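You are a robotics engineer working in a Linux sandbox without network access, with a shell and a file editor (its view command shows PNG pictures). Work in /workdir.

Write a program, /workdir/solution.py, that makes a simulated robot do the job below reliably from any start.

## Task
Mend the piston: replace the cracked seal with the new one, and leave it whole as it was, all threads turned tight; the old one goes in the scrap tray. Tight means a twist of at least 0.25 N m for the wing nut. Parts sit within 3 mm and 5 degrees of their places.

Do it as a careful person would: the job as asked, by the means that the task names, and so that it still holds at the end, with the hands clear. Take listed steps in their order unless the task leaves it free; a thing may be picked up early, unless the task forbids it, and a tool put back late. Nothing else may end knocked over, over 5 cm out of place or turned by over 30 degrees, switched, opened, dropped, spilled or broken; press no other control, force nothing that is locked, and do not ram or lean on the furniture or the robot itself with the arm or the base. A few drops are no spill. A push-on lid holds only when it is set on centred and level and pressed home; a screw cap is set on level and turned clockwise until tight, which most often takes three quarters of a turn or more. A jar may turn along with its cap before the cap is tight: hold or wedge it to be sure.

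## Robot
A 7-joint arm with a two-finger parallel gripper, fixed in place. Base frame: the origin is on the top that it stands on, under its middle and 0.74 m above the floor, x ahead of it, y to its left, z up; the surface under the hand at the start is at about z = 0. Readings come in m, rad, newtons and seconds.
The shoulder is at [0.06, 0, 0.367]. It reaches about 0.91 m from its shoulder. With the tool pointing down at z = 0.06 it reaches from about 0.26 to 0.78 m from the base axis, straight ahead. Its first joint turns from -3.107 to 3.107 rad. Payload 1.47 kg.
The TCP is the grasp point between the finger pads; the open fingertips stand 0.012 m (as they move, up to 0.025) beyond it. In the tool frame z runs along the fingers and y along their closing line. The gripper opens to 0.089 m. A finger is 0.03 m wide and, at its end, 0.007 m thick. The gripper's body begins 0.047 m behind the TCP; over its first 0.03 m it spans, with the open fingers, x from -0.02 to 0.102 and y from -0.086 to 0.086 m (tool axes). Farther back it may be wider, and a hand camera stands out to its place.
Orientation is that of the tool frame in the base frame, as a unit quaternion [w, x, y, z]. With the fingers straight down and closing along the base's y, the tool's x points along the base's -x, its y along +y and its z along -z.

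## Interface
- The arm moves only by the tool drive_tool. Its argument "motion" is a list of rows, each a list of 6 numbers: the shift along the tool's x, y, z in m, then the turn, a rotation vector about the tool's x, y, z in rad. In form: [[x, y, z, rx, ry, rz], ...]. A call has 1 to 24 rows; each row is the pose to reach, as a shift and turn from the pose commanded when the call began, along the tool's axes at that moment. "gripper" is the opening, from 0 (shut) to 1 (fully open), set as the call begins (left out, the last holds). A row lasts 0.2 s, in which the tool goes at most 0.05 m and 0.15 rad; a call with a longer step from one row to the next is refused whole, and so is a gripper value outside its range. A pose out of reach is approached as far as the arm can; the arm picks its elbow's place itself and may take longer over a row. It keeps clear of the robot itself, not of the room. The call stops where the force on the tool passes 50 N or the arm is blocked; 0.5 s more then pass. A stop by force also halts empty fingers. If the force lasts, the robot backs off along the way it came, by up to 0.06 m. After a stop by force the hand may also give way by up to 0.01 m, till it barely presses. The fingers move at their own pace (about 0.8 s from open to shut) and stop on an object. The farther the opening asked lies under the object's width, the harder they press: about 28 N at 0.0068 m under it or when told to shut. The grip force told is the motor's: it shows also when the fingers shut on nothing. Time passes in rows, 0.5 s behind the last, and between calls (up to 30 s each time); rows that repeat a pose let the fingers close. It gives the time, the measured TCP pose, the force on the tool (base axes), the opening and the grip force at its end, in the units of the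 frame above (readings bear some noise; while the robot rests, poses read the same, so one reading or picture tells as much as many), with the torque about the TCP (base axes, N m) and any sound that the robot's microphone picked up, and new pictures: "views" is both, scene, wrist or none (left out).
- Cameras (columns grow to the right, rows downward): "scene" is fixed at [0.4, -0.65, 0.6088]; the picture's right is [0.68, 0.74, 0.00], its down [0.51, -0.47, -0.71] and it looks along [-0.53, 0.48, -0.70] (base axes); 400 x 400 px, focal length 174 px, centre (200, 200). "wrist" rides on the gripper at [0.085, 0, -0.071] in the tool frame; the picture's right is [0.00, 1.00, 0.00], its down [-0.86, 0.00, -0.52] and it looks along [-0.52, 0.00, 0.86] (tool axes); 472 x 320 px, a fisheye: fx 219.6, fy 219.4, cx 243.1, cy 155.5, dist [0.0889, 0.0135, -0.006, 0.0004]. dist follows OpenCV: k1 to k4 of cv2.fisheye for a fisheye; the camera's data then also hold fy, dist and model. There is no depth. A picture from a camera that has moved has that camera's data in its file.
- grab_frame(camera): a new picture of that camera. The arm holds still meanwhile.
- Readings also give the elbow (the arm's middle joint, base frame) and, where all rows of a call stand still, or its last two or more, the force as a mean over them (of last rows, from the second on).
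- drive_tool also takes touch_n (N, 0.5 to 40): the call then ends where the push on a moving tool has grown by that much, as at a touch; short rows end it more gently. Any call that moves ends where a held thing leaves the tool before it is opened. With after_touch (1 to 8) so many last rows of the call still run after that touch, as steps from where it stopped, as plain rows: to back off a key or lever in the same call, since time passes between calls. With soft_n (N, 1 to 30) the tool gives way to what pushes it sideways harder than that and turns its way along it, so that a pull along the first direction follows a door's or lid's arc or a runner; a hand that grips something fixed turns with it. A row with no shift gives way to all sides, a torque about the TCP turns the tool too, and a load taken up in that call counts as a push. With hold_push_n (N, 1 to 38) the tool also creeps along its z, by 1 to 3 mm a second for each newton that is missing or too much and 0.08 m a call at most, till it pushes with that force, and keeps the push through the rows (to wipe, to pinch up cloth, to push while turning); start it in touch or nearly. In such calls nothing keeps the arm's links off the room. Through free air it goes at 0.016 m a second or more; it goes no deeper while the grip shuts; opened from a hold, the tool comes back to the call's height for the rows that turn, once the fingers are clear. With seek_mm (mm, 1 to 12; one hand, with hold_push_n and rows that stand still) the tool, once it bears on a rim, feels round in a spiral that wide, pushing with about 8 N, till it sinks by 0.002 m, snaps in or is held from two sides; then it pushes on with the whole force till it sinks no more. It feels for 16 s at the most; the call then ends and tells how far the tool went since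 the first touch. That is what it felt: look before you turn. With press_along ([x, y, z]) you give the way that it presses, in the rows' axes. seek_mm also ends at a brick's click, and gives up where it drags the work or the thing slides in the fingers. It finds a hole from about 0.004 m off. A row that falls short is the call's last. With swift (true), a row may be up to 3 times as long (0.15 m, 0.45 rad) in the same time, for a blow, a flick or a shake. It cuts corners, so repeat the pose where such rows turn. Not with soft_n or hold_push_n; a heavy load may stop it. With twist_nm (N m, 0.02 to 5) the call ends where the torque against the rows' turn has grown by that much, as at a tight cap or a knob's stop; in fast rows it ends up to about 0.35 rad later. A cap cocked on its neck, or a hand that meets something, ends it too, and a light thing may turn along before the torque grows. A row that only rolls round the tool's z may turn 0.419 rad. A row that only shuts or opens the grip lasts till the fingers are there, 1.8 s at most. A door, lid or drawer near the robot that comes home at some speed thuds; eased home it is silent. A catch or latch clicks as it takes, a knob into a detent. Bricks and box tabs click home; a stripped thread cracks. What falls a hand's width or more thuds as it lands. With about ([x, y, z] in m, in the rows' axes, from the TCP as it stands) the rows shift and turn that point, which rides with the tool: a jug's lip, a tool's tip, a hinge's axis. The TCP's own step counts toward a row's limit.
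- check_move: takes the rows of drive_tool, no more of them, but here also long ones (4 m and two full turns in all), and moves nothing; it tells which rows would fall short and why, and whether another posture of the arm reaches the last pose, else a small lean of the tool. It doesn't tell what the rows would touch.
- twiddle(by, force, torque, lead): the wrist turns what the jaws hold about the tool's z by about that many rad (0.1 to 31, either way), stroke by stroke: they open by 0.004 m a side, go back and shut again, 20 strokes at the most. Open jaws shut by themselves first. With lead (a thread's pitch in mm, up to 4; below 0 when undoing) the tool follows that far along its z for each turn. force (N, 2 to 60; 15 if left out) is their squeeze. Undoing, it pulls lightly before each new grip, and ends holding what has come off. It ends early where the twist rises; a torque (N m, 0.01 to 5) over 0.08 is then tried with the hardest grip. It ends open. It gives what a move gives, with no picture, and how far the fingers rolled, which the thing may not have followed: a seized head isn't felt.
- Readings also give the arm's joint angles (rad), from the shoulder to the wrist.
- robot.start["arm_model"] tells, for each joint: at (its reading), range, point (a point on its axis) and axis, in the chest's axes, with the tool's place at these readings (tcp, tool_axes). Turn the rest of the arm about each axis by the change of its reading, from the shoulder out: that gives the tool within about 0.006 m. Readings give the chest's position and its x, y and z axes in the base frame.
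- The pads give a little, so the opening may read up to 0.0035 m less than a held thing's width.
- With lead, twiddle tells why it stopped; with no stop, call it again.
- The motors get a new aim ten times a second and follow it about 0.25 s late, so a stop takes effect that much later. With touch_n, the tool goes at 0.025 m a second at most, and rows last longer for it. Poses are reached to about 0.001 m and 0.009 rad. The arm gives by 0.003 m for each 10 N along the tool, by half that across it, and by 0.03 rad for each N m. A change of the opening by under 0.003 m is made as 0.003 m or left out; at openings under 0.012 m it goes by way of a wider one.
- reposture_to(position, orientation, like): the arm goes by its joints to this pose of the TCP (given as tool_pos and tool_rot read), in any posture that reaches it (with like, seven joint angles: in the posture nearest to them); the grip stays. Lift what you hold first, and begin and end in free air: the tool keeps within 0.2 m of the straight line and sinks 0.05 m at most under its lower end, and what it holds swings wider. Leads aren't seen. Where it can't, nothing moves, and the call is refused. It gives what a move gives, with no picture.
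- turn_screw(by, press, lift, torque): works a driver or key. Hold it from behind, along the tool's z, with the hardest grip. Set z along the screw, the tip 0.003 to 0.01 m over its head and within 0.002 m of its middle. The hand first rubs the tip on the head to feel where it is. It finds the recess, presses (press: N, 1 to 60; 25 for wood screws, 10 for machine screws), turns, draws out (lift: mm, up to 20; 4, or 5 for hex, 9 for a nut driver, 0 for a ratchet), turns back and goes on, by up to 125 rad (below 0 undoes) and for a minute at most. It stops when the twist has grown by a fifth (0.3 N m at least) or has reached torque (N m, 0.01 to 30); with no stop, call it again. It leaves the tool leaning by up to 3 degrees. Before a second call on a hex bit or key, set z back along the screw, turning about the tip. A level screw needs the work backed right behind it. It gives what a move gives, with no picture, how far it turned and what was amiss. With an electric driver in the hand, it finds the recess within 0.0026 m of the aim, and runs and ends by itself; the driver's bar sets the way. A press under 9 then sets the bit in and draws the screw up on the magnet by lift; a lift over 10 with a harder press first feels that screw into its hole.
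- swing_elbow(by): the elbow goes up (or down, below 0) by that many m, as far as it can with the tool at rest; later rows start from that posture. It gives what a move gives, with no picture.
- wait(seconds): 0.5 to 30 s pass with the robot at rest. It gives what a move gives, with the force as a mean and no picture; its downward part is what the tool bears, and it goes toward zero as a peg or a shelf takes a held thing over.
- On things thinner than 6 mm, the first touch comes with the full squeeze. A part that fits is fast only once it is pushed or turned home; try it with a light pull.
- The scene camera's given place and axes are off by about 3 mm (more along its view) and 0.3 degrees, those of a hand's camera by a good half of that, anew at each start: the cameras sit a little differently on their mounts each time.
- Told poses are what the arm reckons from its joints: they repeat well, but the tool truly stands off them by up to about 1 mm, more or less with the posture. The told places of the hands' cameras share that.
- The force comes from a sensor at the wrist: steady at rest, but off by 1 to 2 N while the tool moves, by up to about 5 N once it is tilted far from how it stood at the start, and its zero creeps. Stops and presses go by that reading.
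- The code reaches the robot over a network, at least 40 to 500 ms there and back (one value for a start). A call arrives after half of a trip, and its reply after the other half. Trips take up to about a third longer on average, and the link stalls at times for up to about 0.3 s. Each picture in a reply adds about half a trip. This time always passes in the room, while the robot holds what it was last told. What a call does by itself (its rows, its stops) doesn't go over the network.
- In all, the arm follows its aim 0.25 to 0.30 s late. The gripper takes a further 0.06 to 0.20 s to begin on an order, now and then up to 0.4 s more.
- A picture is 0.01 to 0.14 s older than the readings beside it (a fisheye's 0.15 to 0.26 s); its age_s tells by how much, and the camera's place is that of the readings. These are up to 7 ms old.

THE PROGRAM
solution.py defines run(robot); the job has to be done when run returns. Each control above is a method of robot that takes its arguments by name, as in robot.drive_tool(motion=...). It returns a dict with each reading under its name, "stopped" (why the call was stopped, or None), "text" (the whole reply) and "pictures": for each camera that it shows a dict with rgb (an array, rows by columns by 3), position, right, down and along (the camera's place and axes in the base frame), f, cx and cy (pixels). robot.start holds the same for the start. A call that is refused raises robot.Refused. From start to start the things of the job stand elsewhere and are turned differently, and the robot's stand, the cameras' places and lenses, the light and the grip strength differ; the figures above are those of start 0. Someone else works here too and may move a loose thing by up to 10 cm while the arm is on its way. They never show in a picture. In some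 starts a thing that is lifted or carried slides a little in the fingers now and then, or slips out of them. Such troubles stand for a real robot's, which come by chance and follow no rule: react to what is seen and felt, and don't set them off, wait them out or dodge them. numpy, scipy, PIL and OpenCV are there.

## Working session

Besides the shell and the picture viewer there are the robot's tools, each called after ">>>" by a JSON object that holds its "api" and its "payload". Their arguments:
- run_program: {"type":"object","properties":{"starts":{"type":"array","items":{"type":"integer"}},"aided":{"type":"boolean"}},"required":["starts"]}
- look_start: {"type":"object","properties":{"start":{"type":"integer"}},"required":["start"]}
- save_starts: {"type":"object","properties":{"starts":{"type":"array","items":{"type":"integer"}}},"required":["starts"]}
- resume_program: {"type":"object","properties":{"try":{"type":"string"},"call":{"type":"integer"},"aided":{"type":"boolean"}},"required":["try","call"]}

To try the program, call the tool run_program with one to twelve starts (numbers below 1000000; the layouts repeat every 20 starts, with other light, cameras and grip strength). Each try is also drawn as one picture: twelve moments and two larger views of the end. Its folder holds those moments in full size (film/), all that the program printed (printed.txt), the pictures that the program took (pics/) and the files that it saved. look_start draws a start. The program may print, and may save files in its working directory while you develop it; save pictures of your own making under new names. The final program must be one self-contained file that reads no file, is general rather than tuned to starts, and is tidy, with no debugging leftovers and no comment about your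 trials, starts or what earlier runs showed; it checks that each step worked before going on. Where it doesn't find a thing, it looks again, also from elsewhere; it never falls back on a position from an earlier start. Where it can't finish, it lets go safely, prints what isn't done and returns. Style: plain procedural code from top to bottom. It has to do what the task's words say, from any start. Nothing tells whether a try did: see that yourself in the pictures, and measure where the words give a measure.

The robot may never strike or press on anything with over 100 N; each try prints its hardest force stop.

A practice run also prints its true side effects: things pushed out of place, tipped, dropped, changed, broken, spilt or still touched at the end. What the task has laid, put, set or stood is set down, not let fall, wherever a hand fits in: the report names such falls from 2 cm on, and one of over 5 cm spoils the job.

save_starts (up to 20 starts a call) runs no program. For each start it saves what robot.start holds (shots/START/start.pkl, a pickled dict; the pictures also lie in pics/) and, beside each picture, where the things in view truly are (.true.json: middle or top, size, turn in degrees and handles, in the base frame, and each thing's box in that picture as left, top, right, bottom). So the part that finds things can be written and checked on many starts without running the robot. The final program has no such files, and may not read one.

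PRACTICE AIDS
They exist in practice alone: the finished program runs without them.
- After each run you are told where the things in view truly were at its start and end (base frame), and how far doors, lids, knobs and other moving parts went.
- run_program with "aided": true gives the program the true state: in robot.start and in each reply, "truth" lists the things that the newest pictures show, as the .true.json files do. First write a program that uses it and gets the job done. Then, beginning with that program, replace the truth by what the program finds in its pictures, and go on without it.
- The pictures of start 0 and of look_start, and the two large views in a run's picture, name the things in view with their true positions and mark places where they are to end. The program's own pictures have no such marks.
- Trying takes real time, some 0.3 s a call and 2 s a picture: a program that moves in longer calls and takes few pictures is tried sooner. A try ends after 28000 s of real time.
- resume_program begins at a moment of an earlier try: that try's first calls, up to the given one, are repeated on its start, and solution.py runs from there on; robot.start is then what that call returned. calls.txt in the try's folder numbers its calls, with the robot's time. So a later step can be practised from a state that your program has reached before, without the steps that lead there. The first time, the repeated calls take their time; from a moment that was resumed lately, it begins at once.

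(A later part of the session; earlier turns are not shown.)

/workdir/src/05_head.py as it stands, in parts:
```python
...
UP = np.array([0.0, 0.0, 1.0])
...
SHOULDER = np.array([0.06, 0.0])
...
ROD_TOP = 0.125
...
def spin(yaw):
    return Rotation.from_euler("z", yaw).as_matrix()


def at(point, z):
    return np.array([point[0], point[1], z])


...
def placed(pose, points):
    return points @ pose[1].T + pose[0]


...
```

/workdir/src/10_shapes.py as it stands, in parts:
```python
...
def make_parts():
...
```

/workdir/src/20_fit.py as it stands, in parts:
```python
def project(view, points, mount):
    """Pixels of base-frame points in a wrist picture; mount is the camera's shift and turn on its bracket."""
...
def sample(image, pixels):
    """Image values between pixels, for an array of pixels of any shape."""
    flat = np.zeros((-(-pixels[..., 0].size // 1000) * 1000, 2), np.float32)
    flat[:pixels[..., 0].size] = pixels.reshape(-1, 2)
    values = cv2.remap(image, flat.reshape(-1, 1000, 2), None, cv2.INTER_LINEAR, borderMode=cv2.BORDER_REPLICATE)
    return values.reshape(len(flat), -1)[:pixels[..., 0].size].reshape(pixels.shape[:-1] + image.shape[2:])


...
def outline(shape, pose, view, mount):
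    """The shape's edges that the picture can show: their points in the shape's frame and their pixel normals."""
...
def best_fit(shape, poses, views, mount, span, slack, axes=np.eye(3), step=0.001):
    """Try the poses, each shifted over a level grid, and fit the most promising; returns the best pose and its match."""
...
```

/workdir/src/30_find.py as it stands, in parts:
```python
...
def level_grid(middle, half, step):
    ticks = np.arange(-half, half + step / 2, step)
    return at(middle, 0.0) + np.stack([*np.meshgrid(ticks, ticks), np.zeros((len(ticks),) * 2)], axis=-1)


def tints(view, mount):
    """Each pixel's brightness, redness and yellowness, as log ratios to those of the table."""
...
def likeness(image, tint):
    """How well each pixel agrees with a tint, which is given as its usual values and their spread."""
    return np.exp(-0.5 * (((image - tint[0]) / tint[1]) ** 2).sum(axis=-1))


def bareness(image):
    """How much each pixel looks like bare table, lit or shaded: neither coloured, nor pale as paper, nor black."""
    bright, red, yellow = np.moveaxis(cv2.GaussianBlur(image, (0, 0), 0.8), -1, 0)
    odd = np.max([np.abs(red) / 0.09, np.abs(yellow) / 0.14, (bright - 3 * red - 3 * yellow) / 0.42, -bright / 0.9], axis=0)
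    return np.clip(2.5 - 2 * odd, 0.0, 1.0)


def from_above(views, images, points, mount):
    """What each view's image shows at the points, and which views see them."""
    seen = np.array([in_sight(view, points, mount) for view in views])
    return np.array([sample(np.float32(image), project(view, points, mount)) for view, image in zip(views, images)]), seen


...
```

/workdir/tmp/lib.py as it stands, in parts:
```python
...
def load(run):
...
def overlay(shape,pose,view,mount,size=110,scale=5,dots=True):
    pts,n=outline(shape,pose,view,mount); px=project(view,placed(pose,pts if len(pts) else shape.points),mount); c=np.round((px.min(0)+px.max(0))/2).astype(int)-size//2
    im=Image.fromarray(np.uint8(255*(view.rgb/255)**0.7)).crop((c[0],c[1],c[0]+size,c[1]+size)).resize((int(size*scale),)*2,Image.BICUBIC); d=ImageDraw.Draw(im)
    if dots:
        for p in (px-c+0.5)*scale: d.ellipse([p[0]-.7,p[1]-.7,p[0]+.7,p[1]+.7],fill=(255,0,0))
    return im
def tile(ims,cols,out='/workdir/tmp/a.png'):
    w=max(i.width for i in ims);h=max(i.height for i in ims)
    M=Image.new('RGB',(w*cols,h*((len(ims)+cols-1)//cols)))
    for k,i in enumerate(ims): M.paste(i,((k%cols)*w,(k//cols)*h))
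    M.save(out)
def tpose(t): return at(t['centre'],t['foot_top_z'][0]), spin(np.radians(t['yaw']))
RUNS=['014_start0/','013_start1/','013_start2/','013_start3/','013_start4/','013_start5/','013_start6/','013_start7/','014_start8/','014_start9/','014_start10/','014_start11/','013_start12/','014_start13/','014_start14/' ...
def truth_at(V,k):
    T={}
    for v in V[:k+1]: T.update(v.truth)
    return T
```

```bash
cd /workdir && awk '/===== park spreader/,/===== fit_back valve/' runs/014_start13/log.txt | cut -c1-190 | grep -v "^   #.*drive.* $" | head -120
```

```text
===== park spreader
closed spreader [-1.   0.  40.7] [-0.5  0.  40.7]
in hand spreader [-1.   0.  40.7] [-1.4 -0.   0.7] 0.3190
   #134 drive 317.2 [ 177.1 -460.5  132.2] y105 0.0097 [1.0, 0.0, -0.1] -0.01 stopped in row 6: the held thing left the tool; the commanded pose is now the measured one
SETBACK the spreader does not come off the rod
FIND spreader
FOUND {'name': 'spreader', 'centre': [0.177, -0.46, 0.083], 'size': [0.047, 0.047, 0.026], 'yaw': 135.0, 'tilt': 0, 'foot_top_z': [0.07, 0.096]}
closed spreader [ 1.5  0.1 40.7] [ 0.9  0.3 40.7]
in hand spreader [ 1.5  0.  40.7] [-2.1  0.   1.7] 0.3236
   #150 drive 346.0 [ 176.7 -459.1  127.8] y105 0.0097 [0.1, -0.1, 0.1] -0.03 stopped in row 5: the held thing left the tool; the commanded pose is now the measured one
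SETBACK the spreader does not come off the rod
FIND spreader
FOUND {'name': 'spreader', 'centre': [0.177, -0.46, 0.083], 'size': [0.047, 0.047, 0.026], 'yaw': 135.0, 'tilt': 0, 'foot_top_z': [0.069, 0.096]}
closed spreader [-0.4  0.1 40.1] [ 0.4  0.5 40.1]
in hand spreader [-0.4  0.  40.1] [-1.2 -0.   0.5] 0.3065
      truth spreader [0.178, -0.46, 0.159] 135.0000 0 [ 0.1  0.2 26.3]
      truth cracked seal [0.178, -0.46, 0.15] 135.0000 0 [ 0.1  0.2 35.3]
      truth spreader [0.323, -0.545, 0.157] 150.0000 1 [-0.2  0.4 26.9]
      truth cracked seal [0.323, -0.545, 0.149] 150.0000 0 [-0.2  0.3 34.9]
      truth spreader [0.326, -0.545, 0.043] 150.0000 0 [-0.1 -0.5 26.9]
      truth cracked seal [0.325, -0.545, 0.035] 150.0000 1 [-0.6  0.4 34.9]
check spreader [-0.2 -0.   0.7] [-0.  13.5 -0. ] 0.4024
      truth spreader [0.324, -0.545, 0.02] 150.0000 0 [ 0.5  0.3 27.2]
      truth cracked seal [0.324, -0.545, 0.011] 150.0000 3 [ 0.4  0.3 36.2]
   #171 drive 384.9 [ 323.9 -544.9   43.1] y120 0.0239 [0.3, -0.1, 0.1] 0.01 stopped in row 9: TOUCH
      truth spreader [0.324, -0.545, 0.017] 150.0000 0 [ 0.   0.  26.1]
      truth cracked seal [0.324, -0.545, 0.008] 150.0000 0 [ 0.   0.  35.1]
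set down spreader True [ 323.8 -544.6    3. ]
===== scrap cracked seal
SETBACK the fingers did not close on the cracked seal
FIND cracked seal
FOUND {'name': 'cracked seal', 'centre': [0.324, -0.545, 0.009], 'size': [0.058, 0.058, 0.017], 'yaw': 150.0, 'tilt': 0, 'foot_top_z': [0.0, 0.017]}
refit cracked seal [ 324.2 -545.1    0. ] 150.0000 0.4241
closed cracked seal [-0.  -0.1 25.8] [-0.1 -0.4 25.8]
in hand cracked seal [-0.   0.  25.8] [-0.6 -0.   0.4] 0.2892
      truth spreader [0.324, -0.545, 0.176] 150.0000 0 [0.1 0.3 8.9]
      truth cracked seal [0.324, -0.545, 0.168] 150.0000 0 [ 0.1  0.3 16.9]
      truth spreader [0.245, -0.674, 0.175] 70.0000 2 [-0.3  0.9  9.6]
      truth cracked seal [0.246, -0.675, 0.167] 70.0000 2 [-0.5 -0.3 17.6]
      truth spreader [0.244, -0.673, 0.051] 70.0000 2 [0.1 0.7 9.3]
      truth cracked seal [0.245, -0.673, 0.043] 70.0000 2 [-0.8  0.3 17.3]
check cracked seal [-0.2  0.  -0.4] [ -0.  -19.5  -0. ] 0.3132
      truth spreader [0.245, -0.674, 0.03] 70.0000 2 [-0.2  0.3  8.9]
      truth cracked seal [0.245, -0.674, 0.022] 70.0000 2 [-0.3  0.6 16.9]
   #204 drive 447.7 [ 244.6 -673.1   30.6] y40 0.0575 [0.5, -0.5, 0.4] -0.01 stopped in row 15: TOUCH
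      truth spreader [0.245, -0.673, 0.021] 70.0000 2 [-0.6  0.1  9.6]
      truth cracked seal [0.245, -0.674, 0.013] 70.0000 2 [-0.1 -0.4 17.6]
set down cracked seal True [ 244.7 -674.     4.8]
      truth spreader [0.244, -0.672, 0.021] 70.0000 0 [-0.4  1.5  9.6]
      truth cracked seal [0.245, -0.673, 0.013] 70.0000 0 [-0.7  0.4 17.6]
===== fit_back seal
   #217 repos 471.5 [  36.  -499.4  381. ] y87 0.0888 [0.5, 0.1, 0.0] -0.05 
refit seal [ 313.4 -444.1    0. ] -3.0000 0.6354
closed seal [ 0.5  0.  25. ] [ 0.1  0.6 25. ]
in hand seal [ 0.5  0.  25. ] [ 0.4  0.  -0.4] 0.5419
      truth seal [0.314, -0.444, 0.168] -3.0000 0 [ 0.6  0.3 16.8]
      truth seal [0.177, -0.459, 0.169] -14.0000 0 [ 0.2 -0.4 16.2]
      truth seal [0.177, -0.46, 0.159] -15.0000 0 [ 1.1 -0.2 15.8]
      truth seal [0.177, -0.461, 0.141] -14.0000 0 [ 1.1  0.3 16.7]
check seal [-0.1  0.   0. ] [ 0.   1.2 -0. ] 0.4456
      truth seal [0.177, -0.46, 0.137] -14.0000 0 [ 0.6  0.6 16.3]
      truth seal [0.177, -0.46, 0.127] -14.0000 0 [ 0.2  0.5 16.4]
      truth seal [0.177, -0.461, 0.123] -14.0000 0 [ 0.8  0.4 16.4]
probe seal [0. 0. 0.] False [  0.4  -0.9 114.4] [-0.4, 0.5, 5.7]
      truth seal [0.177, -0.46, 0.082] -14.0000 1 [ 0.7  0.4 16.2]
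      truth seal [0.177, -0.46, 0.08] -14.0000 1 [ 0.8 -0.2 16. ]
sliding seal [0.6, -0.2, 5.4]
   #235 drive 514.2 [ 176.6 -459.2   91. ] y108 0.0575 [0.1, -2.5, 0.0] -0.01 stopped in row 13: TOUCH
      truth seal [0.177, -0.46, 0.075] -14.0000 0 [ 0.8 -0.1 16. ]
seated seal [-0.  -0.1 66. ] [0.1, -2.5, 0.0]
===== fit_back spreader
refit spreader [ 323.8 -538.4    0. ] -176.0986 0.0457
FIND spreader
FOUND {'name': 'spreader', 'centre': [0.244, -0.672, 0.021], 'size': [0.047, 0.047, 0.026], 'yaw': 70.0, 'tilt': 0, 'foot_top_z': [0.008, 0.034]}
refit spreader [ 244.7 -672.6    8. ] 70.0572 0.5393
closed spreader [-0.1 -0.1 40.7] [-0.3 -0.  40.7]
in hand spreader [-0.1  0.  40.7] [-1.2 -0.1  1.2] 0.3717
   #260 drive 556.7 [ 244.9 -671.3  147.2] y120 0.0 [0.0, -0.2, -0.4] -0.01 stopped in row 4: the held thing left the tool; the commanded pose is now the measured one
      truth spreader [0.249, -0.681, 0.021] 59.0000 0 
      truth cracked seal [0.248, -0.68, 0.013] 64.0000 0 
SETBACK the spreader slipped out of the fingers
FIND spreader
FOUND {'name': 'spreader', 'centre': [0.249, -0.681, 0.021], 'size': [0.047, 0.047, 0.026], 'yaw': 59.0, 'tilt': 0, 'foot_top_z': [0.008, 0.034]}
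refit spreader [ 249.1 -680.9    8. ] 118.6562 0.5275
closed spreader [-0.8 -0.  40.3] [-1.3  0.6 40.3]
in hand spreader [-0.8  0.  40.3] [-1.6  0.   1. ] 0.3639
      truth spreader [0.25, -0.68, 0.155] 59.0000 0 [-0.   0.2 28. ]
      truth spreader [0.25, -0.68, 0.164] 59.0000 0 [-0.4 -0.4 28.4]
      truth spreader [0.177, -0.461, 0.163] 74.0000 0 [-0.8  0.5 27.5]
      truth spreader [0.175, -0.459, 0.146] 75.0000 0 [-0.9  0.6 27.5]
check spreader [ 0.6 -0.   0.2] [ 0.  16.1  0. ] 0.5019
      truth spreader [0.176, -0.459, 0.14] 74.0000 0 [-0.3  0.3 27.8]
      truth spreader [0.177, -0.459, 0.13] 74.0000 0 [ 0.1  0.  27.4]
probe spreader [0. 0. 0.] False [  0.2   0.8 117. ] [0.2, -0.1, -0.9]
      truth spreader [0.176, -0.46, 0.089] 74.0000 0 [-0.8  0.2 27.7]
      truth spreader [0.176, -0.459, 0.087] 74.0000 0 [-0.7  0.6 27.7]
sliding spreader [0.3, -0.3, -0.9]
   #290 drive 617.5 [ 175.7 -457.6  110.5] y121 0.0239 [0.3, -0.4, -0.1] -0.01 stopped in row 8: TOUCH
      truth spreader [0.176, -0.459, 0.083] 74.0000 0 [-0.4  0.5 27.5]
seated spreader [-0.3  0.6 70.2] [0.3, -0.4, -0.1]
===== fit_back valve weight
```

```bash
cd /workdir && cat >> src/30_find.py <<'E'


def map_columns(views, mount, middle):
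    """What may stand on the table, as columns (x, y, height) through which no picture shows bare table."""
    grid = level_grid(middle, 0.4, 0.008).reshape(-1, 3)
    images = [bareness(tints(view, mount)) for view in views]
    heights, standing = np.zeros(len(grid)), np.ones(len(grid), bool)
    for z in np.arange(0.005, 0.26, 0.02):
        bare, seen = from_above(views, images, grid + z * UP, mount)
        standing &= (bare * seen).sum(axis=0) < 0.3 * seen.sum(axis=0) + 0.01
        heights[standing] = z + 0.02
    return np.c_[grid[:, :2], heights][heights > 0]
E
cat > tmp/s9.py <<'E'
exec(open('/workdir/tmp/lib.py').read())
import time
GRAIN=0.0025
exec(open('/workdir/src/30_find.py').read())
ims=[]
for run in RUNS:
    V,m,rod=load(run)
    idx=[k for k,v in enumerate(V) if v.tag=='survey']
    S=[V[k] for k in idx]; T=truth_at(V,idx[-1])
    C=map_columns(S,m,rod)
    im=Image.new('RGB',(360,360),(255,255,255)); d=ImageDraw.Draw(im)
    px=lambda p:(180+(p[0]-rod[0])*450,180-(p[1]-rod[1])*450)
    for c in C:
        x,y=px(c); g=int(220-c[2]/.27*220); d.rectangle([x-2,y-2,x+1,y+1],fill=(g,g,255 if c[2]<.06 else g))
    for k,t in T.items():
        p=tpose(t); sx,sy,_=t['size']; q=[px(placed(p,np.array([a*sx/2,b*sy/2,0]))) for a,b in((1,1),(1,-1),(-1,-1),(-1,1),(1,1))]; d.line(q,fill=(255,0,0))
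    x,y=px(SHOULDER); d.ellipse([x-4,y-4,x+4,y+4],fill=(0,200,0)); d.text((3,3),run,fill=(255,0,255))
    ims.append(im)
tile(ims,5)
E
python tmp/s9.py
```

```text
(no output)
```

View /workdir/tmp/a.png

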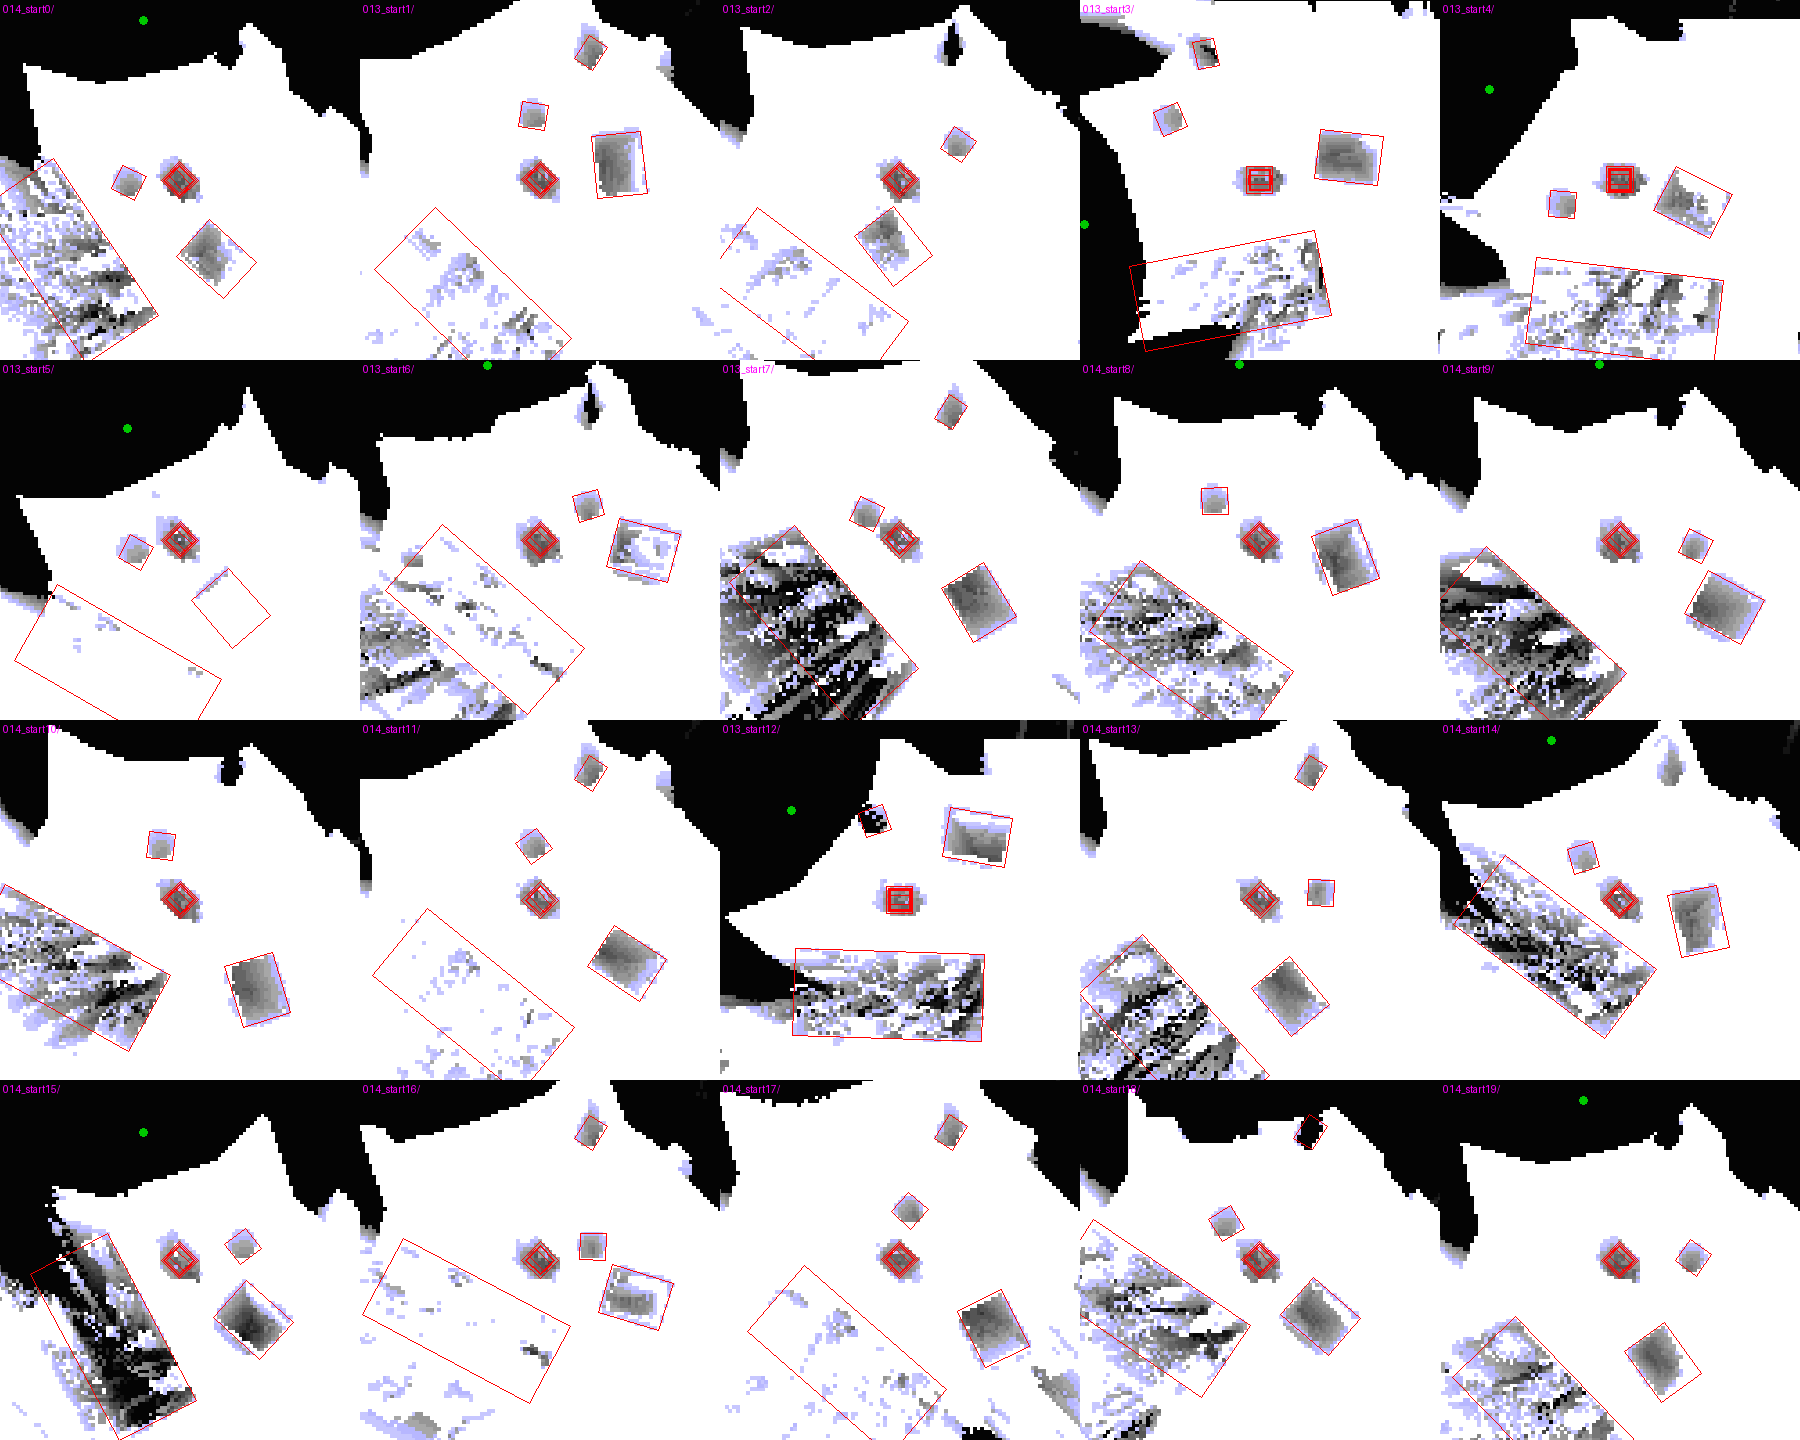

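```bash
cd /workdir && python - <<'E'
s=open('src/30_find.py').read()
a=s.index('def bareness'); b=s.index('def from_above')
s=s[:a]+'''def bareness(image):
    """Which pixels show bare table, lit or shaded: not coloured, pale or black, and not among sharp edges like print."""
    bright, red, yellow = np.moveaxis(cv2.GaussianBlur(image, (0, 0), 0.8), -1, 0)
    odd = (np.abs(red) > 0.09) | (np.abs(yellow) > 0.14) | (bright - 3 * red - 3 * yellow > 0.42) | (bright < -0.9)
    odd = np.uint8(odd | (np.hypot(*np.gradient(bright)) > 0.045))
    for operation, size in ((cv2.MORPH_CLOSE, 21), (cv2.MORPH_OPEN, 7)):
        odd = cv2.morphologyEx(odd, operation, cv2.getStructuringElement(cv2.MORPH_ELLIPSE, (size, size)))
    return 1.0 - odd


'''+s[b:]
open('src/30_find.py','w').write(s)
E
python tmp/s9.py
```

```text
(no output)
```

View /workdir/tmp/a.png

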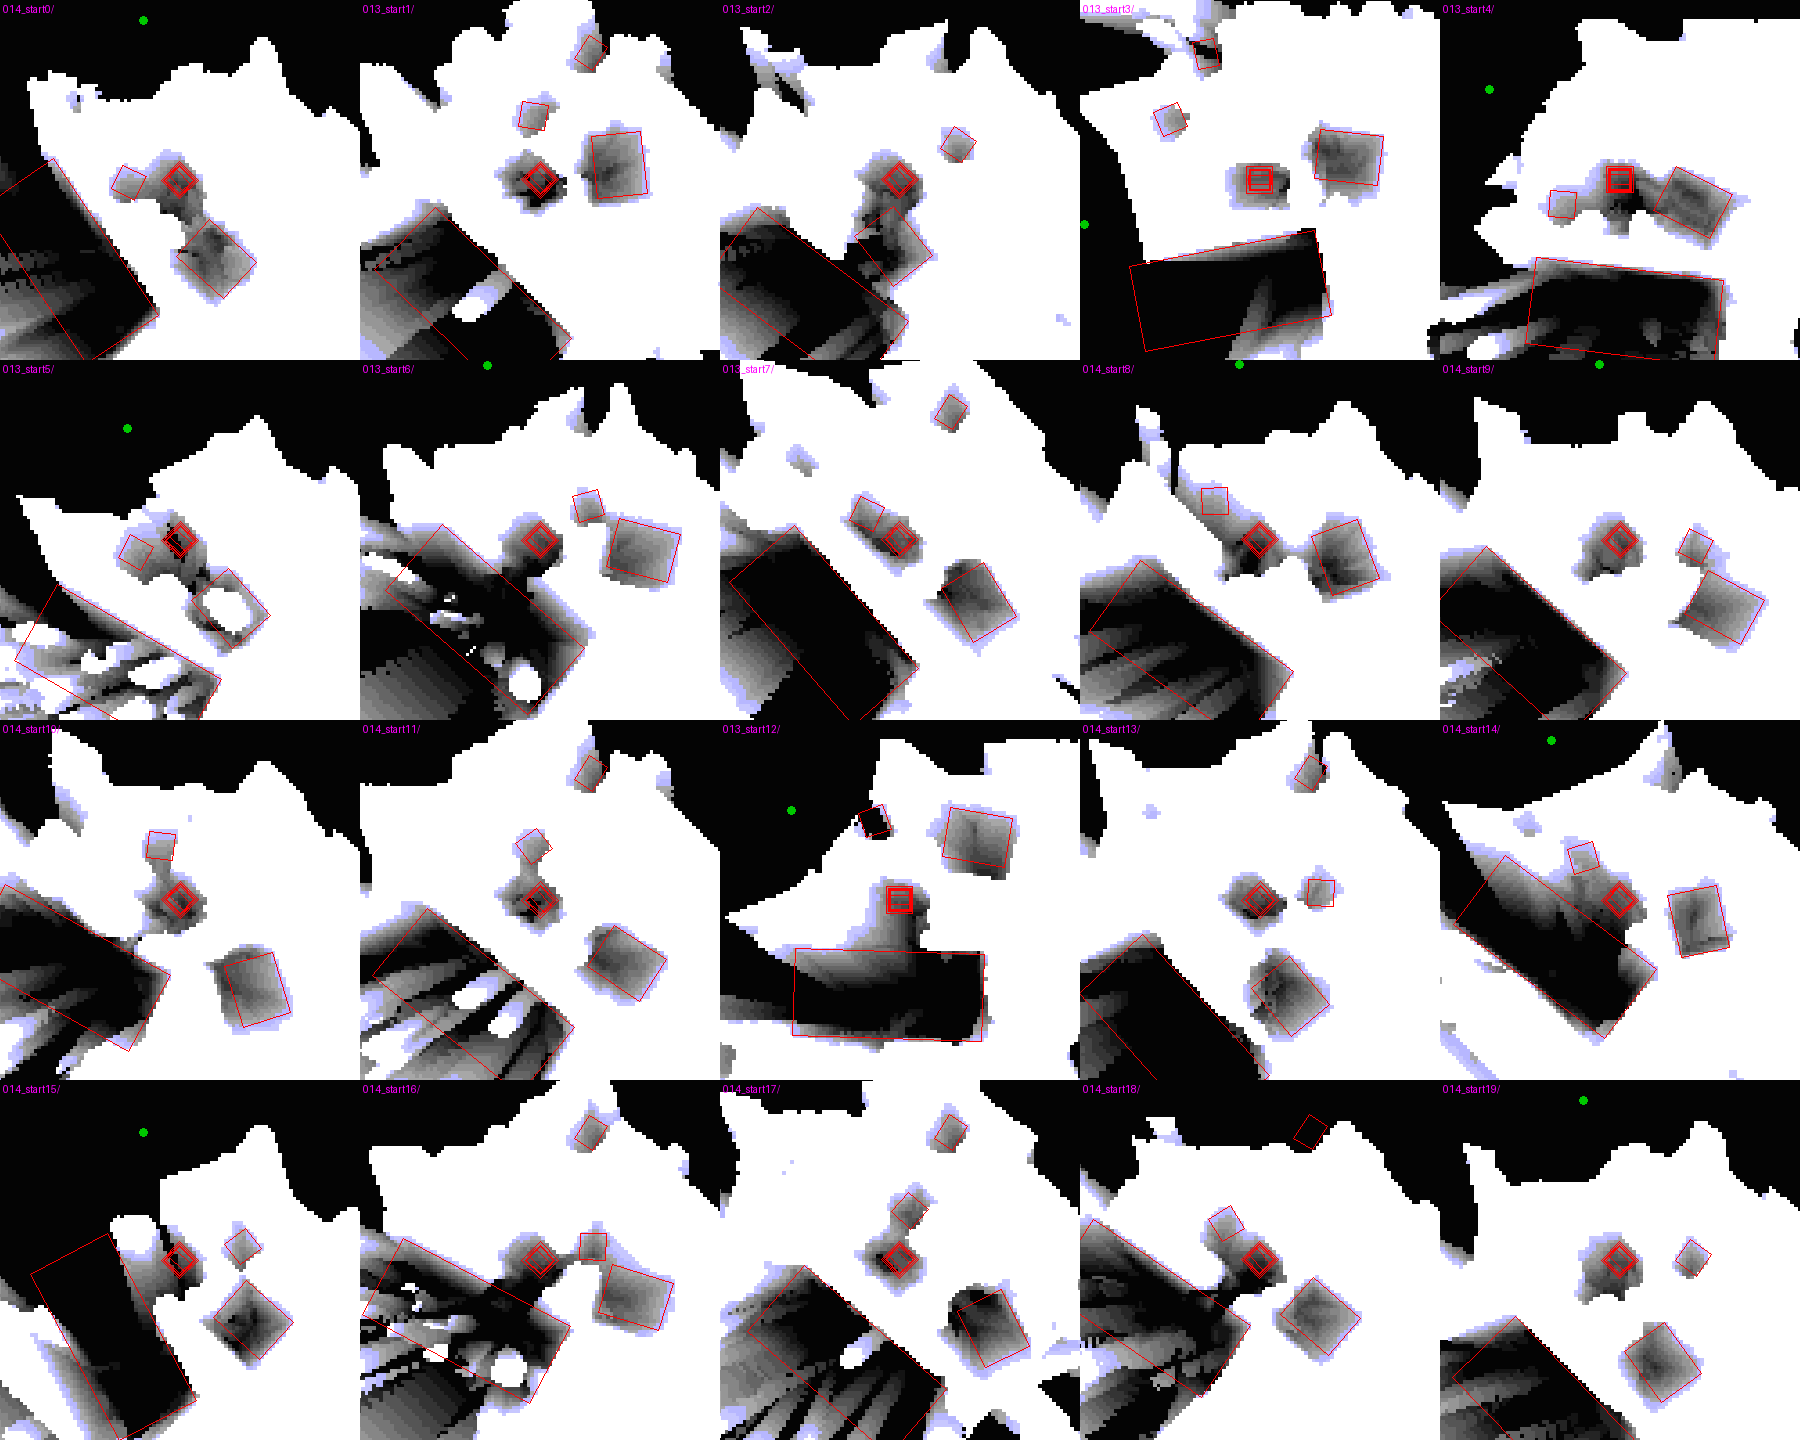

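```bash
cd /workdir && cat > tmp/s10.py <<'E'
exec(open('/workdir/tmp/lib.py').read())
GRAIN=0.0025
exec(open('/workdir/src/30_find.py').read())
P=make_parts()
P.nut.tint=((-0.35,.17,.52),(.6,.08,.2)); P.nut.radius=.012
P.weight.tint=((-.65,-.045,-.11),(.35,.06,.08)); P.weight.radius=.019
P.spreader.tint=((-.55,.22,.88),(.7,.1,.25)); P.spreader.radius=.022
P.old_seal.tint=((-1.13,.05,.02),(.3,.08,.1)); P.old_seal.radius=.027
P.new_seal.tint=((-.42,.29,.33),(.45,.07,.13)); P.new_seal.radius=.027
parts=list(vars(P).values())
def tintmatch(part,pose,views,m):
    vals=[]
    for v in views:
        pts,_=outline(part.shape,pose,v,m)
        if len(pts): vals.append(sample(likeness(tints(v,m),part.tint).astype(np.float32),project(v,placed(pose,pts*[.85,.85,1]),m)))
    return np.concatenate(vals).mean() if vals else 0
from collections import defaultdict
R=defaultdict(list)
for run in RUNS[int(sys.argv[1])::2]:
    V,m,rod=load(run)
    for k,v in enumerate(V):
        if not v.tag.startswith('after'): continue
        T=truth_at(V,k); here=[p for p in parts if v.tag.endswith(' '+p.name) and (p.name!='seal' or 'cracked' not in v.tag)][0]
        tp=tpose(T[here.name]); onrod=np.linalg.norm(tp[0][:2]-rod[:2])<.005
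        for p in parts:
            turns=np.arange(0,p.period,.2) if p.period else [0]
            if onrod:
                pose,match=best_fit(p.shape,[(at(rod,z),spin(t)) for t in turns for z in np.arange(p.seat,ROD_TOP+.001,.002)],[v],m,0,[.0005,.0005,.002,0,0,.1*bool(p.period)])
            else:
                pose,match=best_fit(p.shape,[(tp[0],spin(t)) for t in turns],[v],m,.008,[.003,.003,0,0,0,.1*bool(p.period)],step=.0015)
            R[(onrod,here.name,p.name)].append((match,tintmatch(p,pose,[v],m),(pose[0][2]-tpose(T[p.name])[0][2])*1000))
pickle.dump(dict(R),open(f'/workdir/tmp/r{sys.argv[1]}.pkl','wb'))
E
(python tmp/s10.py 0 & python tmp/s10.py 1; wait); python - <<'E'
import pickle,numpy as np
A=pickle.load(open('/workdir/tmp/r0.pkl','rb'));B=pickle.load(open('/workdir/tmp/r1.pkl','rb'))
for k in sorted(A):
    x=np.array(A[k]+B[k]); print('rod' if k[0] else 'tab','is',k[1].ljust(13),'try',k[2].ljust(13),'*' if k[1]==k[2] else ' ','match %.2f %.2f %.2f'%(x[:,0].min(),np.median(x[:,0]),x[:,0].max()),' tint %.2f %.2f %.2f'%(x[:,1].min(),np.median(x[:,1]),x[:,1].max()), 'dz %.1f %.1f'%(x[:,2].min(),x[:,2].max()) if k[1]==k[2] and k[0] else '')
E
```

```text
tab is cracked seal  try cracked seal  * match 0.21 0.50 0.61  tint 0.05 0.41 0.56 
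tab is cracked seal  try seal            match 0.21 0.50 0.61  tint 0.00 0.00 0.00 
tab is cracked seal  try spreader        match 0.11 0.16 0.58  tint 0.00 0.00 0.54 
tab is cracked seal  try valve weight    match 0.15 0.18 0.35  tint 0.00 0.10 0.21 
tab is cracked seal  try wing nut        match 0.13 0.16 0.31  tint 0.00 0.01 0.22 
tab is spreader      try cracked seal    match 0.16 0.21 0.30  tint 0.00 0.01 0.12 
tab is spreader      try seal            match 0.16 0.21 0.30  tint 0.00 0.01 0.02 
tab is spreader      try spreader      * match 0.48 0.61 0.83  tint 0.16 0.61 0.71 
tab is spreader      try valve weight    match 0.21 0.25 0.35  tint 0.00 0.00 0.06 
tab is spreader      try wing nut        match 0.17 0.26 0.33  tint 0.03 0.10 0.24 
tab is valve weight  try cracked seal    match 0.15 0.19 0.22  tint 0.03 0.05 0.12 
tab is valve weight  try seal            match 0.15 0.19 0.22  tint 0.00 0.00 0.00 
tab is valve weight  try spreader        match 0.16 0.27 0.34  tint 0.00 0.00 0.00 
tab is valve weight  try valve weight  * match 0.48 0.60 0.66  tint 0.45 0.61 0.78 
tab is valve weight  try wing nut        match 0.15 0.20 0.23  tint 0.00 0.00 0.00 
tab is wing nut      try cracked seal    match 0.11 0.14 0.16  tint 0.00 0.02 0.09 
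tab is wing nut      try seal            match 0.11 0.14 0.16  tint 0.00 0.00 0.00 
tab is wing nut      try spreader        match 0.10 0.16 0.19  tint 0.11 0.17 0.21 
tab is wing nut      try valve weight    match 0.09 0.15 0.22  tint 0.05 0.09 0.14 
tab is wing nut      try wing nut      * match 0.44 0.64 0.74  tint 0.26 0.40 0.46 
rod is seal          try cracked seal    match 0.42 0.55 0.63  tint 0.00 0.00 0.01 
rod is seal          try seal          * match 0.42 0.55 0.63  tint 0.25 0.43 0.51 dz 0.1 4.5
rod is seal          try spreader        match 0.11 0.16 0.20  tint 0.03 0.05 0.15 
rod is seal          try valve weight    match 0.08 0.11 0.15  tint 0.01 0.02 0.15 
rod is seal          try wing nut        match 0.09 0.15 0.21  tint 0.01 0.03 0.09 
rod is spreader      try cracked seal    match 0.42 0.57 0.64  tint 0.00 0.00 0.02 
rod is spreader      try seal            match 0.42 0.57 0.64  tint 0.07 0.09 0.13 
rod is spreader      try spreader      * match 0.38 0.50 0.67  tint 0.39 0.49 0.58 dz -1.7 0.2
rod is spreader      try valve weight    match 0.12 0.15 0.21  tint 0.00 0.01 0.03 
rod is spreader      try wing nut        match 0.11 0.15 0.20  tint 0.01 0.05 0.08 
rod is valve weight  try cracked seal    match 0.29 0.42 0.49  tint 0.03 0.04 0.05 
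rod is valve weight  try seal            match 0.29 0.42 0.49  tint 0.03 0.05 0.09 
rod is valve weight  try spreader        match 0.21 0.24 0.29  tint 0.02 0.10 0.15 
rod is valve weight  try valve weight  * match 0.38 0.47 0.53  tint 0.35 0.47 0.68 dz -0.3 1.2
rod is valve weight  try wing nut        match 0.10 0.14 0.21  tint 0.00 0.00 0.00 
rod is wing nut      try cracked seal    match 0.29 0.43 0.51  tint 0.03 0.04 0.05 
rod is wing nut      try seal            match 0.29 0.43 0.51  tint 0.04 0.05 0.07 
rod is wing nut      try spreader        match 0.21 0.28 0.35  tint 0.12 0.25 0.32 
rod is wing nut      try valve weight    match 0.28 0.30 0.39  tint 0.07 0.12 0.20 
rod is wing nut      try wing nut      * match 0.58 0.66 0.72  tint 0.30 0.39 0.45 dz -0.3 1.1
```

```bash
cd /workdir && cat > tmp/s11.py <<'E'
exec(open('/workdir/tmp/lib.py').read())
P=make_parts(); p=P.new_seal; ims=[]
for run in RUNS:
    V,m,rod=load(run)
    for k,v in enumerate(V):
        if v.tag=='after fit_back seal':
            T=truth_at(V,k)
            pose,match=best_fit(p.shape,[(at(rod,z),np.eye(3)) for z in np.arange(p.seat,ROD_TOP+.001,.002)],[v],m,0,[.0005,.0005,.002,0,0,0])
            dz=(pose[0][2]-tpose(T['seal'])[0][2])*1000
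            print(run,T['seal']['foot_top_z'],T['seal']['tilt'],np.round((pose[0]-rod)*1000,1),round(match,2),np.round(v.tool[0][2],3))
            if dz>2.5: ims+=[overlay(p.shape,pose,v,m,100,4),overlay(p.shape,(at(rod,.066),np.eye(3)),v,m,100,4),overlay(p.shape,pose,v,m,100,4,False)]
tile(ims[:9],3)
E
python tmp/s11.py
```

```text
014_start0/ [0.066, 0.084] 1 [-0.1  0.2 66.8] 0.59 0.155
013_start1/ [0.065, 0.088] 5 [ 0.1 -0.1 69. ] 0.49 0.156
013_start2/ [0.065, 0.086] 3 [ 0.2 -0.1 68.2] 0.55 0.156
013_start3/ [0.066, 0.083] 0 [-0.6 -0.1 66.2] 0.52 0.156
013_start4/ [0.065, 0.087] 3 [ 0.  -0.1 68.2] 0.52 0.157
013_start5/ [0.065, 0.089] 5 [-0.  -0.1 69.5] 0.42 0.156
013_start7/ [0.067, 0.085] 0 [-0.3  0.4 67.4] 0.58 0.156
014_start8/ [0.066, 0.084] 1 [ 0.2  0.4 67. ] 0.56 0.157
014_start9/ [0.066, 0.083] 0 [ 0.5 -0.3 66.1] 0.48 0.155
014_start10/ [0.066, 0.083] 0 [ 0.3 -0.2 66.3] 0.63 0.156
014_start11/ [0.066, 0.083] 0 [ 0.7  0.3 66.5] 0.55 0.156
013_start12/ [0.066, 0.085] 2 [-0.5 -0.4 67.4] 0.47 0.156
014_start13/ [0.066, 0.083] 0 [ 0.2 -0.1 66.5] 0.57 0.156
014_start14/ [0.066, 0.085] 2 [ 0.5  0.4 67.9] 0.58 0.156
014_start15/ [0.066, 0.083] 0 [-0.3  0.3 66.9] 0.52 0.156
014_start16/ [0.066, 0.083] 0 [-0.   0.2 66.2] 0.56 0.156
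014_start17/ [0.066, 0.083] 0 [-0.1 -0.  66.1] 0.59 0.156
014_start18/ [0.066, 0.085] 2 [-0.  -0.7 68. ] 0.51 0.156
014_start19/ [0.066, 0.085] 2 [-0.2 -0.3 68. ] 0.49 0.156
```

View /workdir/tmp/a.png

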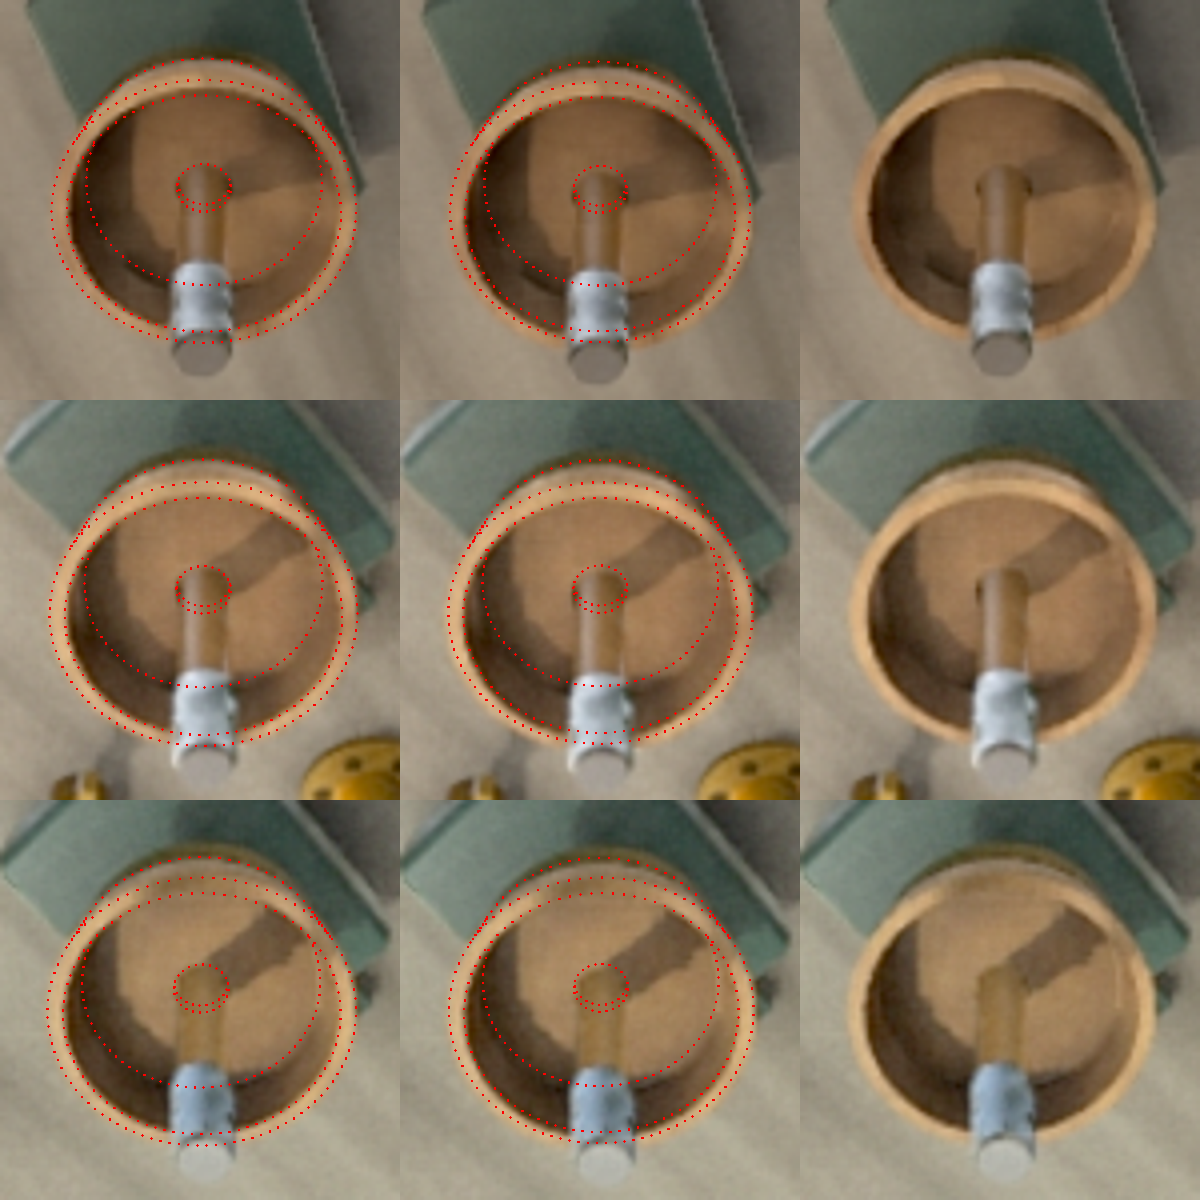

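```bash
cd /workdir && python - <<'E'
exec(open('/workdir/tmp/lib.py').read())
for run in RUNS:
    V,m,rod=load(run); s=run[4:-1].ljust(8)
    for k,v in enumerate(V):
        if v.tag.startswith('after fit_back'):
            T=truth_at(V,k); t=T['seal']; u=T['spreader']
            s+=f" | {v.tag[15:19]} {t['centre'][2]*1000:.0f}/{t['tilt']} sp {u['centre'][2]*1000:.0f}/{u['tilt']}"
    T=truth_at(V,len(V)); print(s, 'wt',T['valve weight']['centre'][2],'nut',T['wing nut']['centre'][2],T['wing nut']['yaw'])
E
ls runs/014_start9; tail -5 runs/014_start9/calls.txt; grep -n "tight\|do up" runs/014_start9/log.txt | tail -20
```

```text
start0   | seal 75/1 sp 13/0 | spre 75/0 sp 83/0 | valv 75/0 sp 83/0 | wing 74/0 sp 82/0 wt 0.104 nut 0.125 107.0
start1   | seal 77/5 sp 13/0 | spre 77/0 sp 85/0 | valv 77/0 sp 85/0 wt 0.106 nut 0.147 135.0
start2   | seal 76/3 sp 13/0 | spre 75/0 sp 83/0 | valv 75/0 sp 83/0 wt 0.105 nut 0.146 141.0
start3   | seal 75/0 sp 13/0 | spre 75/0 sp 83/0 | valv 75/0 sp 83/0 wt 0.104 nut 0.145 -180.0
start4   | seal 76/3 sp 13/0 | spre 76/0 sp 84/0 | valv 76/0 sp 84/0 wt 0.105 nut 0.145 -172.0
start5   | seal 77/5 sp 13/0 | spre 77/0 sp 85/0 | valv 77/1 sp 85/1 wt 0.106 nut 0.145 135.0
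start6   wt 0.104 nut 0.013 -69.0
start7   | seal 76/0 sp 13/0 | spre 76/0 sp 84/0 | valv 76/0 sp 84/0 wt 0.105 nut 0.145 141.0
start8   | seal 75/1 sp 13/0 | spre 75/0 sp 83/0 | valv 75/0 sp 83/0 | wing 74/0 sp 82/0 wt 0.104 nut 0.125 116.0
start9   | seal 75/0 sp 13/0 | spre 75/0 sp 83/0 | valv 75/0 sp 83/0 | wing 74/0 sp 82/0 wt 0.104 nut 0.125 106.0
start10  | seal 75/0 sp 13/0 | spre 75/0 sp 83/0 | valv 75/0 sp 83/0 | wing 74/0 sp 82/0 wt 0.104 nut 0.125 113.0
start11  | seal 75/0 sp 13/0 | spre 75/0 sp 83/0 | valv 75/0 sp 83/0 | wing 74/0 sp 82/0 wt 0.104 nut 0.125 108.0
start12  | seal 75/2 sp 30/0 | spre 75/1 sp 83/1 | valv 75/0 sp 83/0 wt 0.105 nut 0.146 -172.0
start13  | seal 75/0 sp 21/0 | spre 75/0 sp 83/0 | valv 75/0 sp 83/0 | wing 74/0 sp 82/0 wt 0.104 nut 0.125 113.0
start14  | seal 75/2 sp 17/0 wt 0.009 nut 0.013 -43.0
start15  | seal 75/0 sp 17/0 | spre 75/0 sp 83/0 | valv 75/0 sp 83/0 | wing 74/0 sp 82/0 wt 0.104 nut 0.125 110.0
start16  | seal 75/0 sp 13/0 | spre 75/0 sp 83/0 | valv 75/0 sp 83/0 | wing 74/0 sp 82/0 wt 0.104 nut 0.125 -75.0
start17  | seal 75/0 sp 13/0 | spre 75/0 sp 83/0 | valv 75/0 sp 83/0 | wing 74/0 sp 82/0 wt 0.104 nut 0.125 110.0
start18  | seal 75/2 sp 13/0 | spre 75/0 sp 83/0 | valv 75/0 sp 83/0 | wing 74/0 sp 82/0 wt 0.104 nut 0.125 106.0
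start19  | seal 75/2 sp 13/0 | spre 75/0 sp 83/0 | valv 75/0 sp 83/0 | wing 74/0 sp 82/0 wt 0.104 nut 0.125 117.0
calls.txt
film
film.png
log.txt
pics
printed.txt
record.pkl
solution.py
325 792.8 s drive_tool
326 793.9 s drive_tool
327 795.3 s drive_tool
328 796.4 s drive_tool
329 798.3 s drive_tool
370:do up 0.1198 0.0216 [-0.05, -0.01, 0.04] [0.3, 0.9, 0.2] True
377:do up 0.1191 0.0216 [-0.02, 0.01, 0.02] [0.1, 0.0, 0.2] True
383:do up 0.1183 0.0216 [-0.03, -0.05, 0.03] [2.3, 2.3, 0.5] True
389:do up 0.1176 0.0211 [-0.04, -0.02, 0.01] [-0.4, 0.1, 0.1] True
395:do up 0.1168 0.0216 [0.0, -0.04, 0.02] [-0.2, 0.1, 0.3] True
401:do up 0.1161 0.0216 [-0.08, 0.02, 0.01] [-1.1, -0.2, 0.4] True
407:do up 0.1153 0.0211 [0.02, -0.03, 0.01] [0.1, 0.0, 0.2] True
413:do up 0.1146 0.0216 [-0.01, 0.0, 0.02] [-0.1, 0.2, 0.1] True
419:do up 0.1138 0.0211 [0.0, 0.0, 0.04] [0.1, 0.0, -0.2] True
425:do up 0.1131 0.0216 [-0.08, 0.02, 0.02] [0.0, 0.2, 0.0] True
433:do up 0.1123 0.0211 [-0.03, -0.03, 0.02] [-0.1, 0.4, 0.2] True
439:do up 0.1122 0.0216 [-0.03, 0.0, -0.1] [0.4, 0.1, -0.2] False
448:tight 0.0216 [0.27, 0.09, 0.49] [-0.9, 0.6, 2.1]
```

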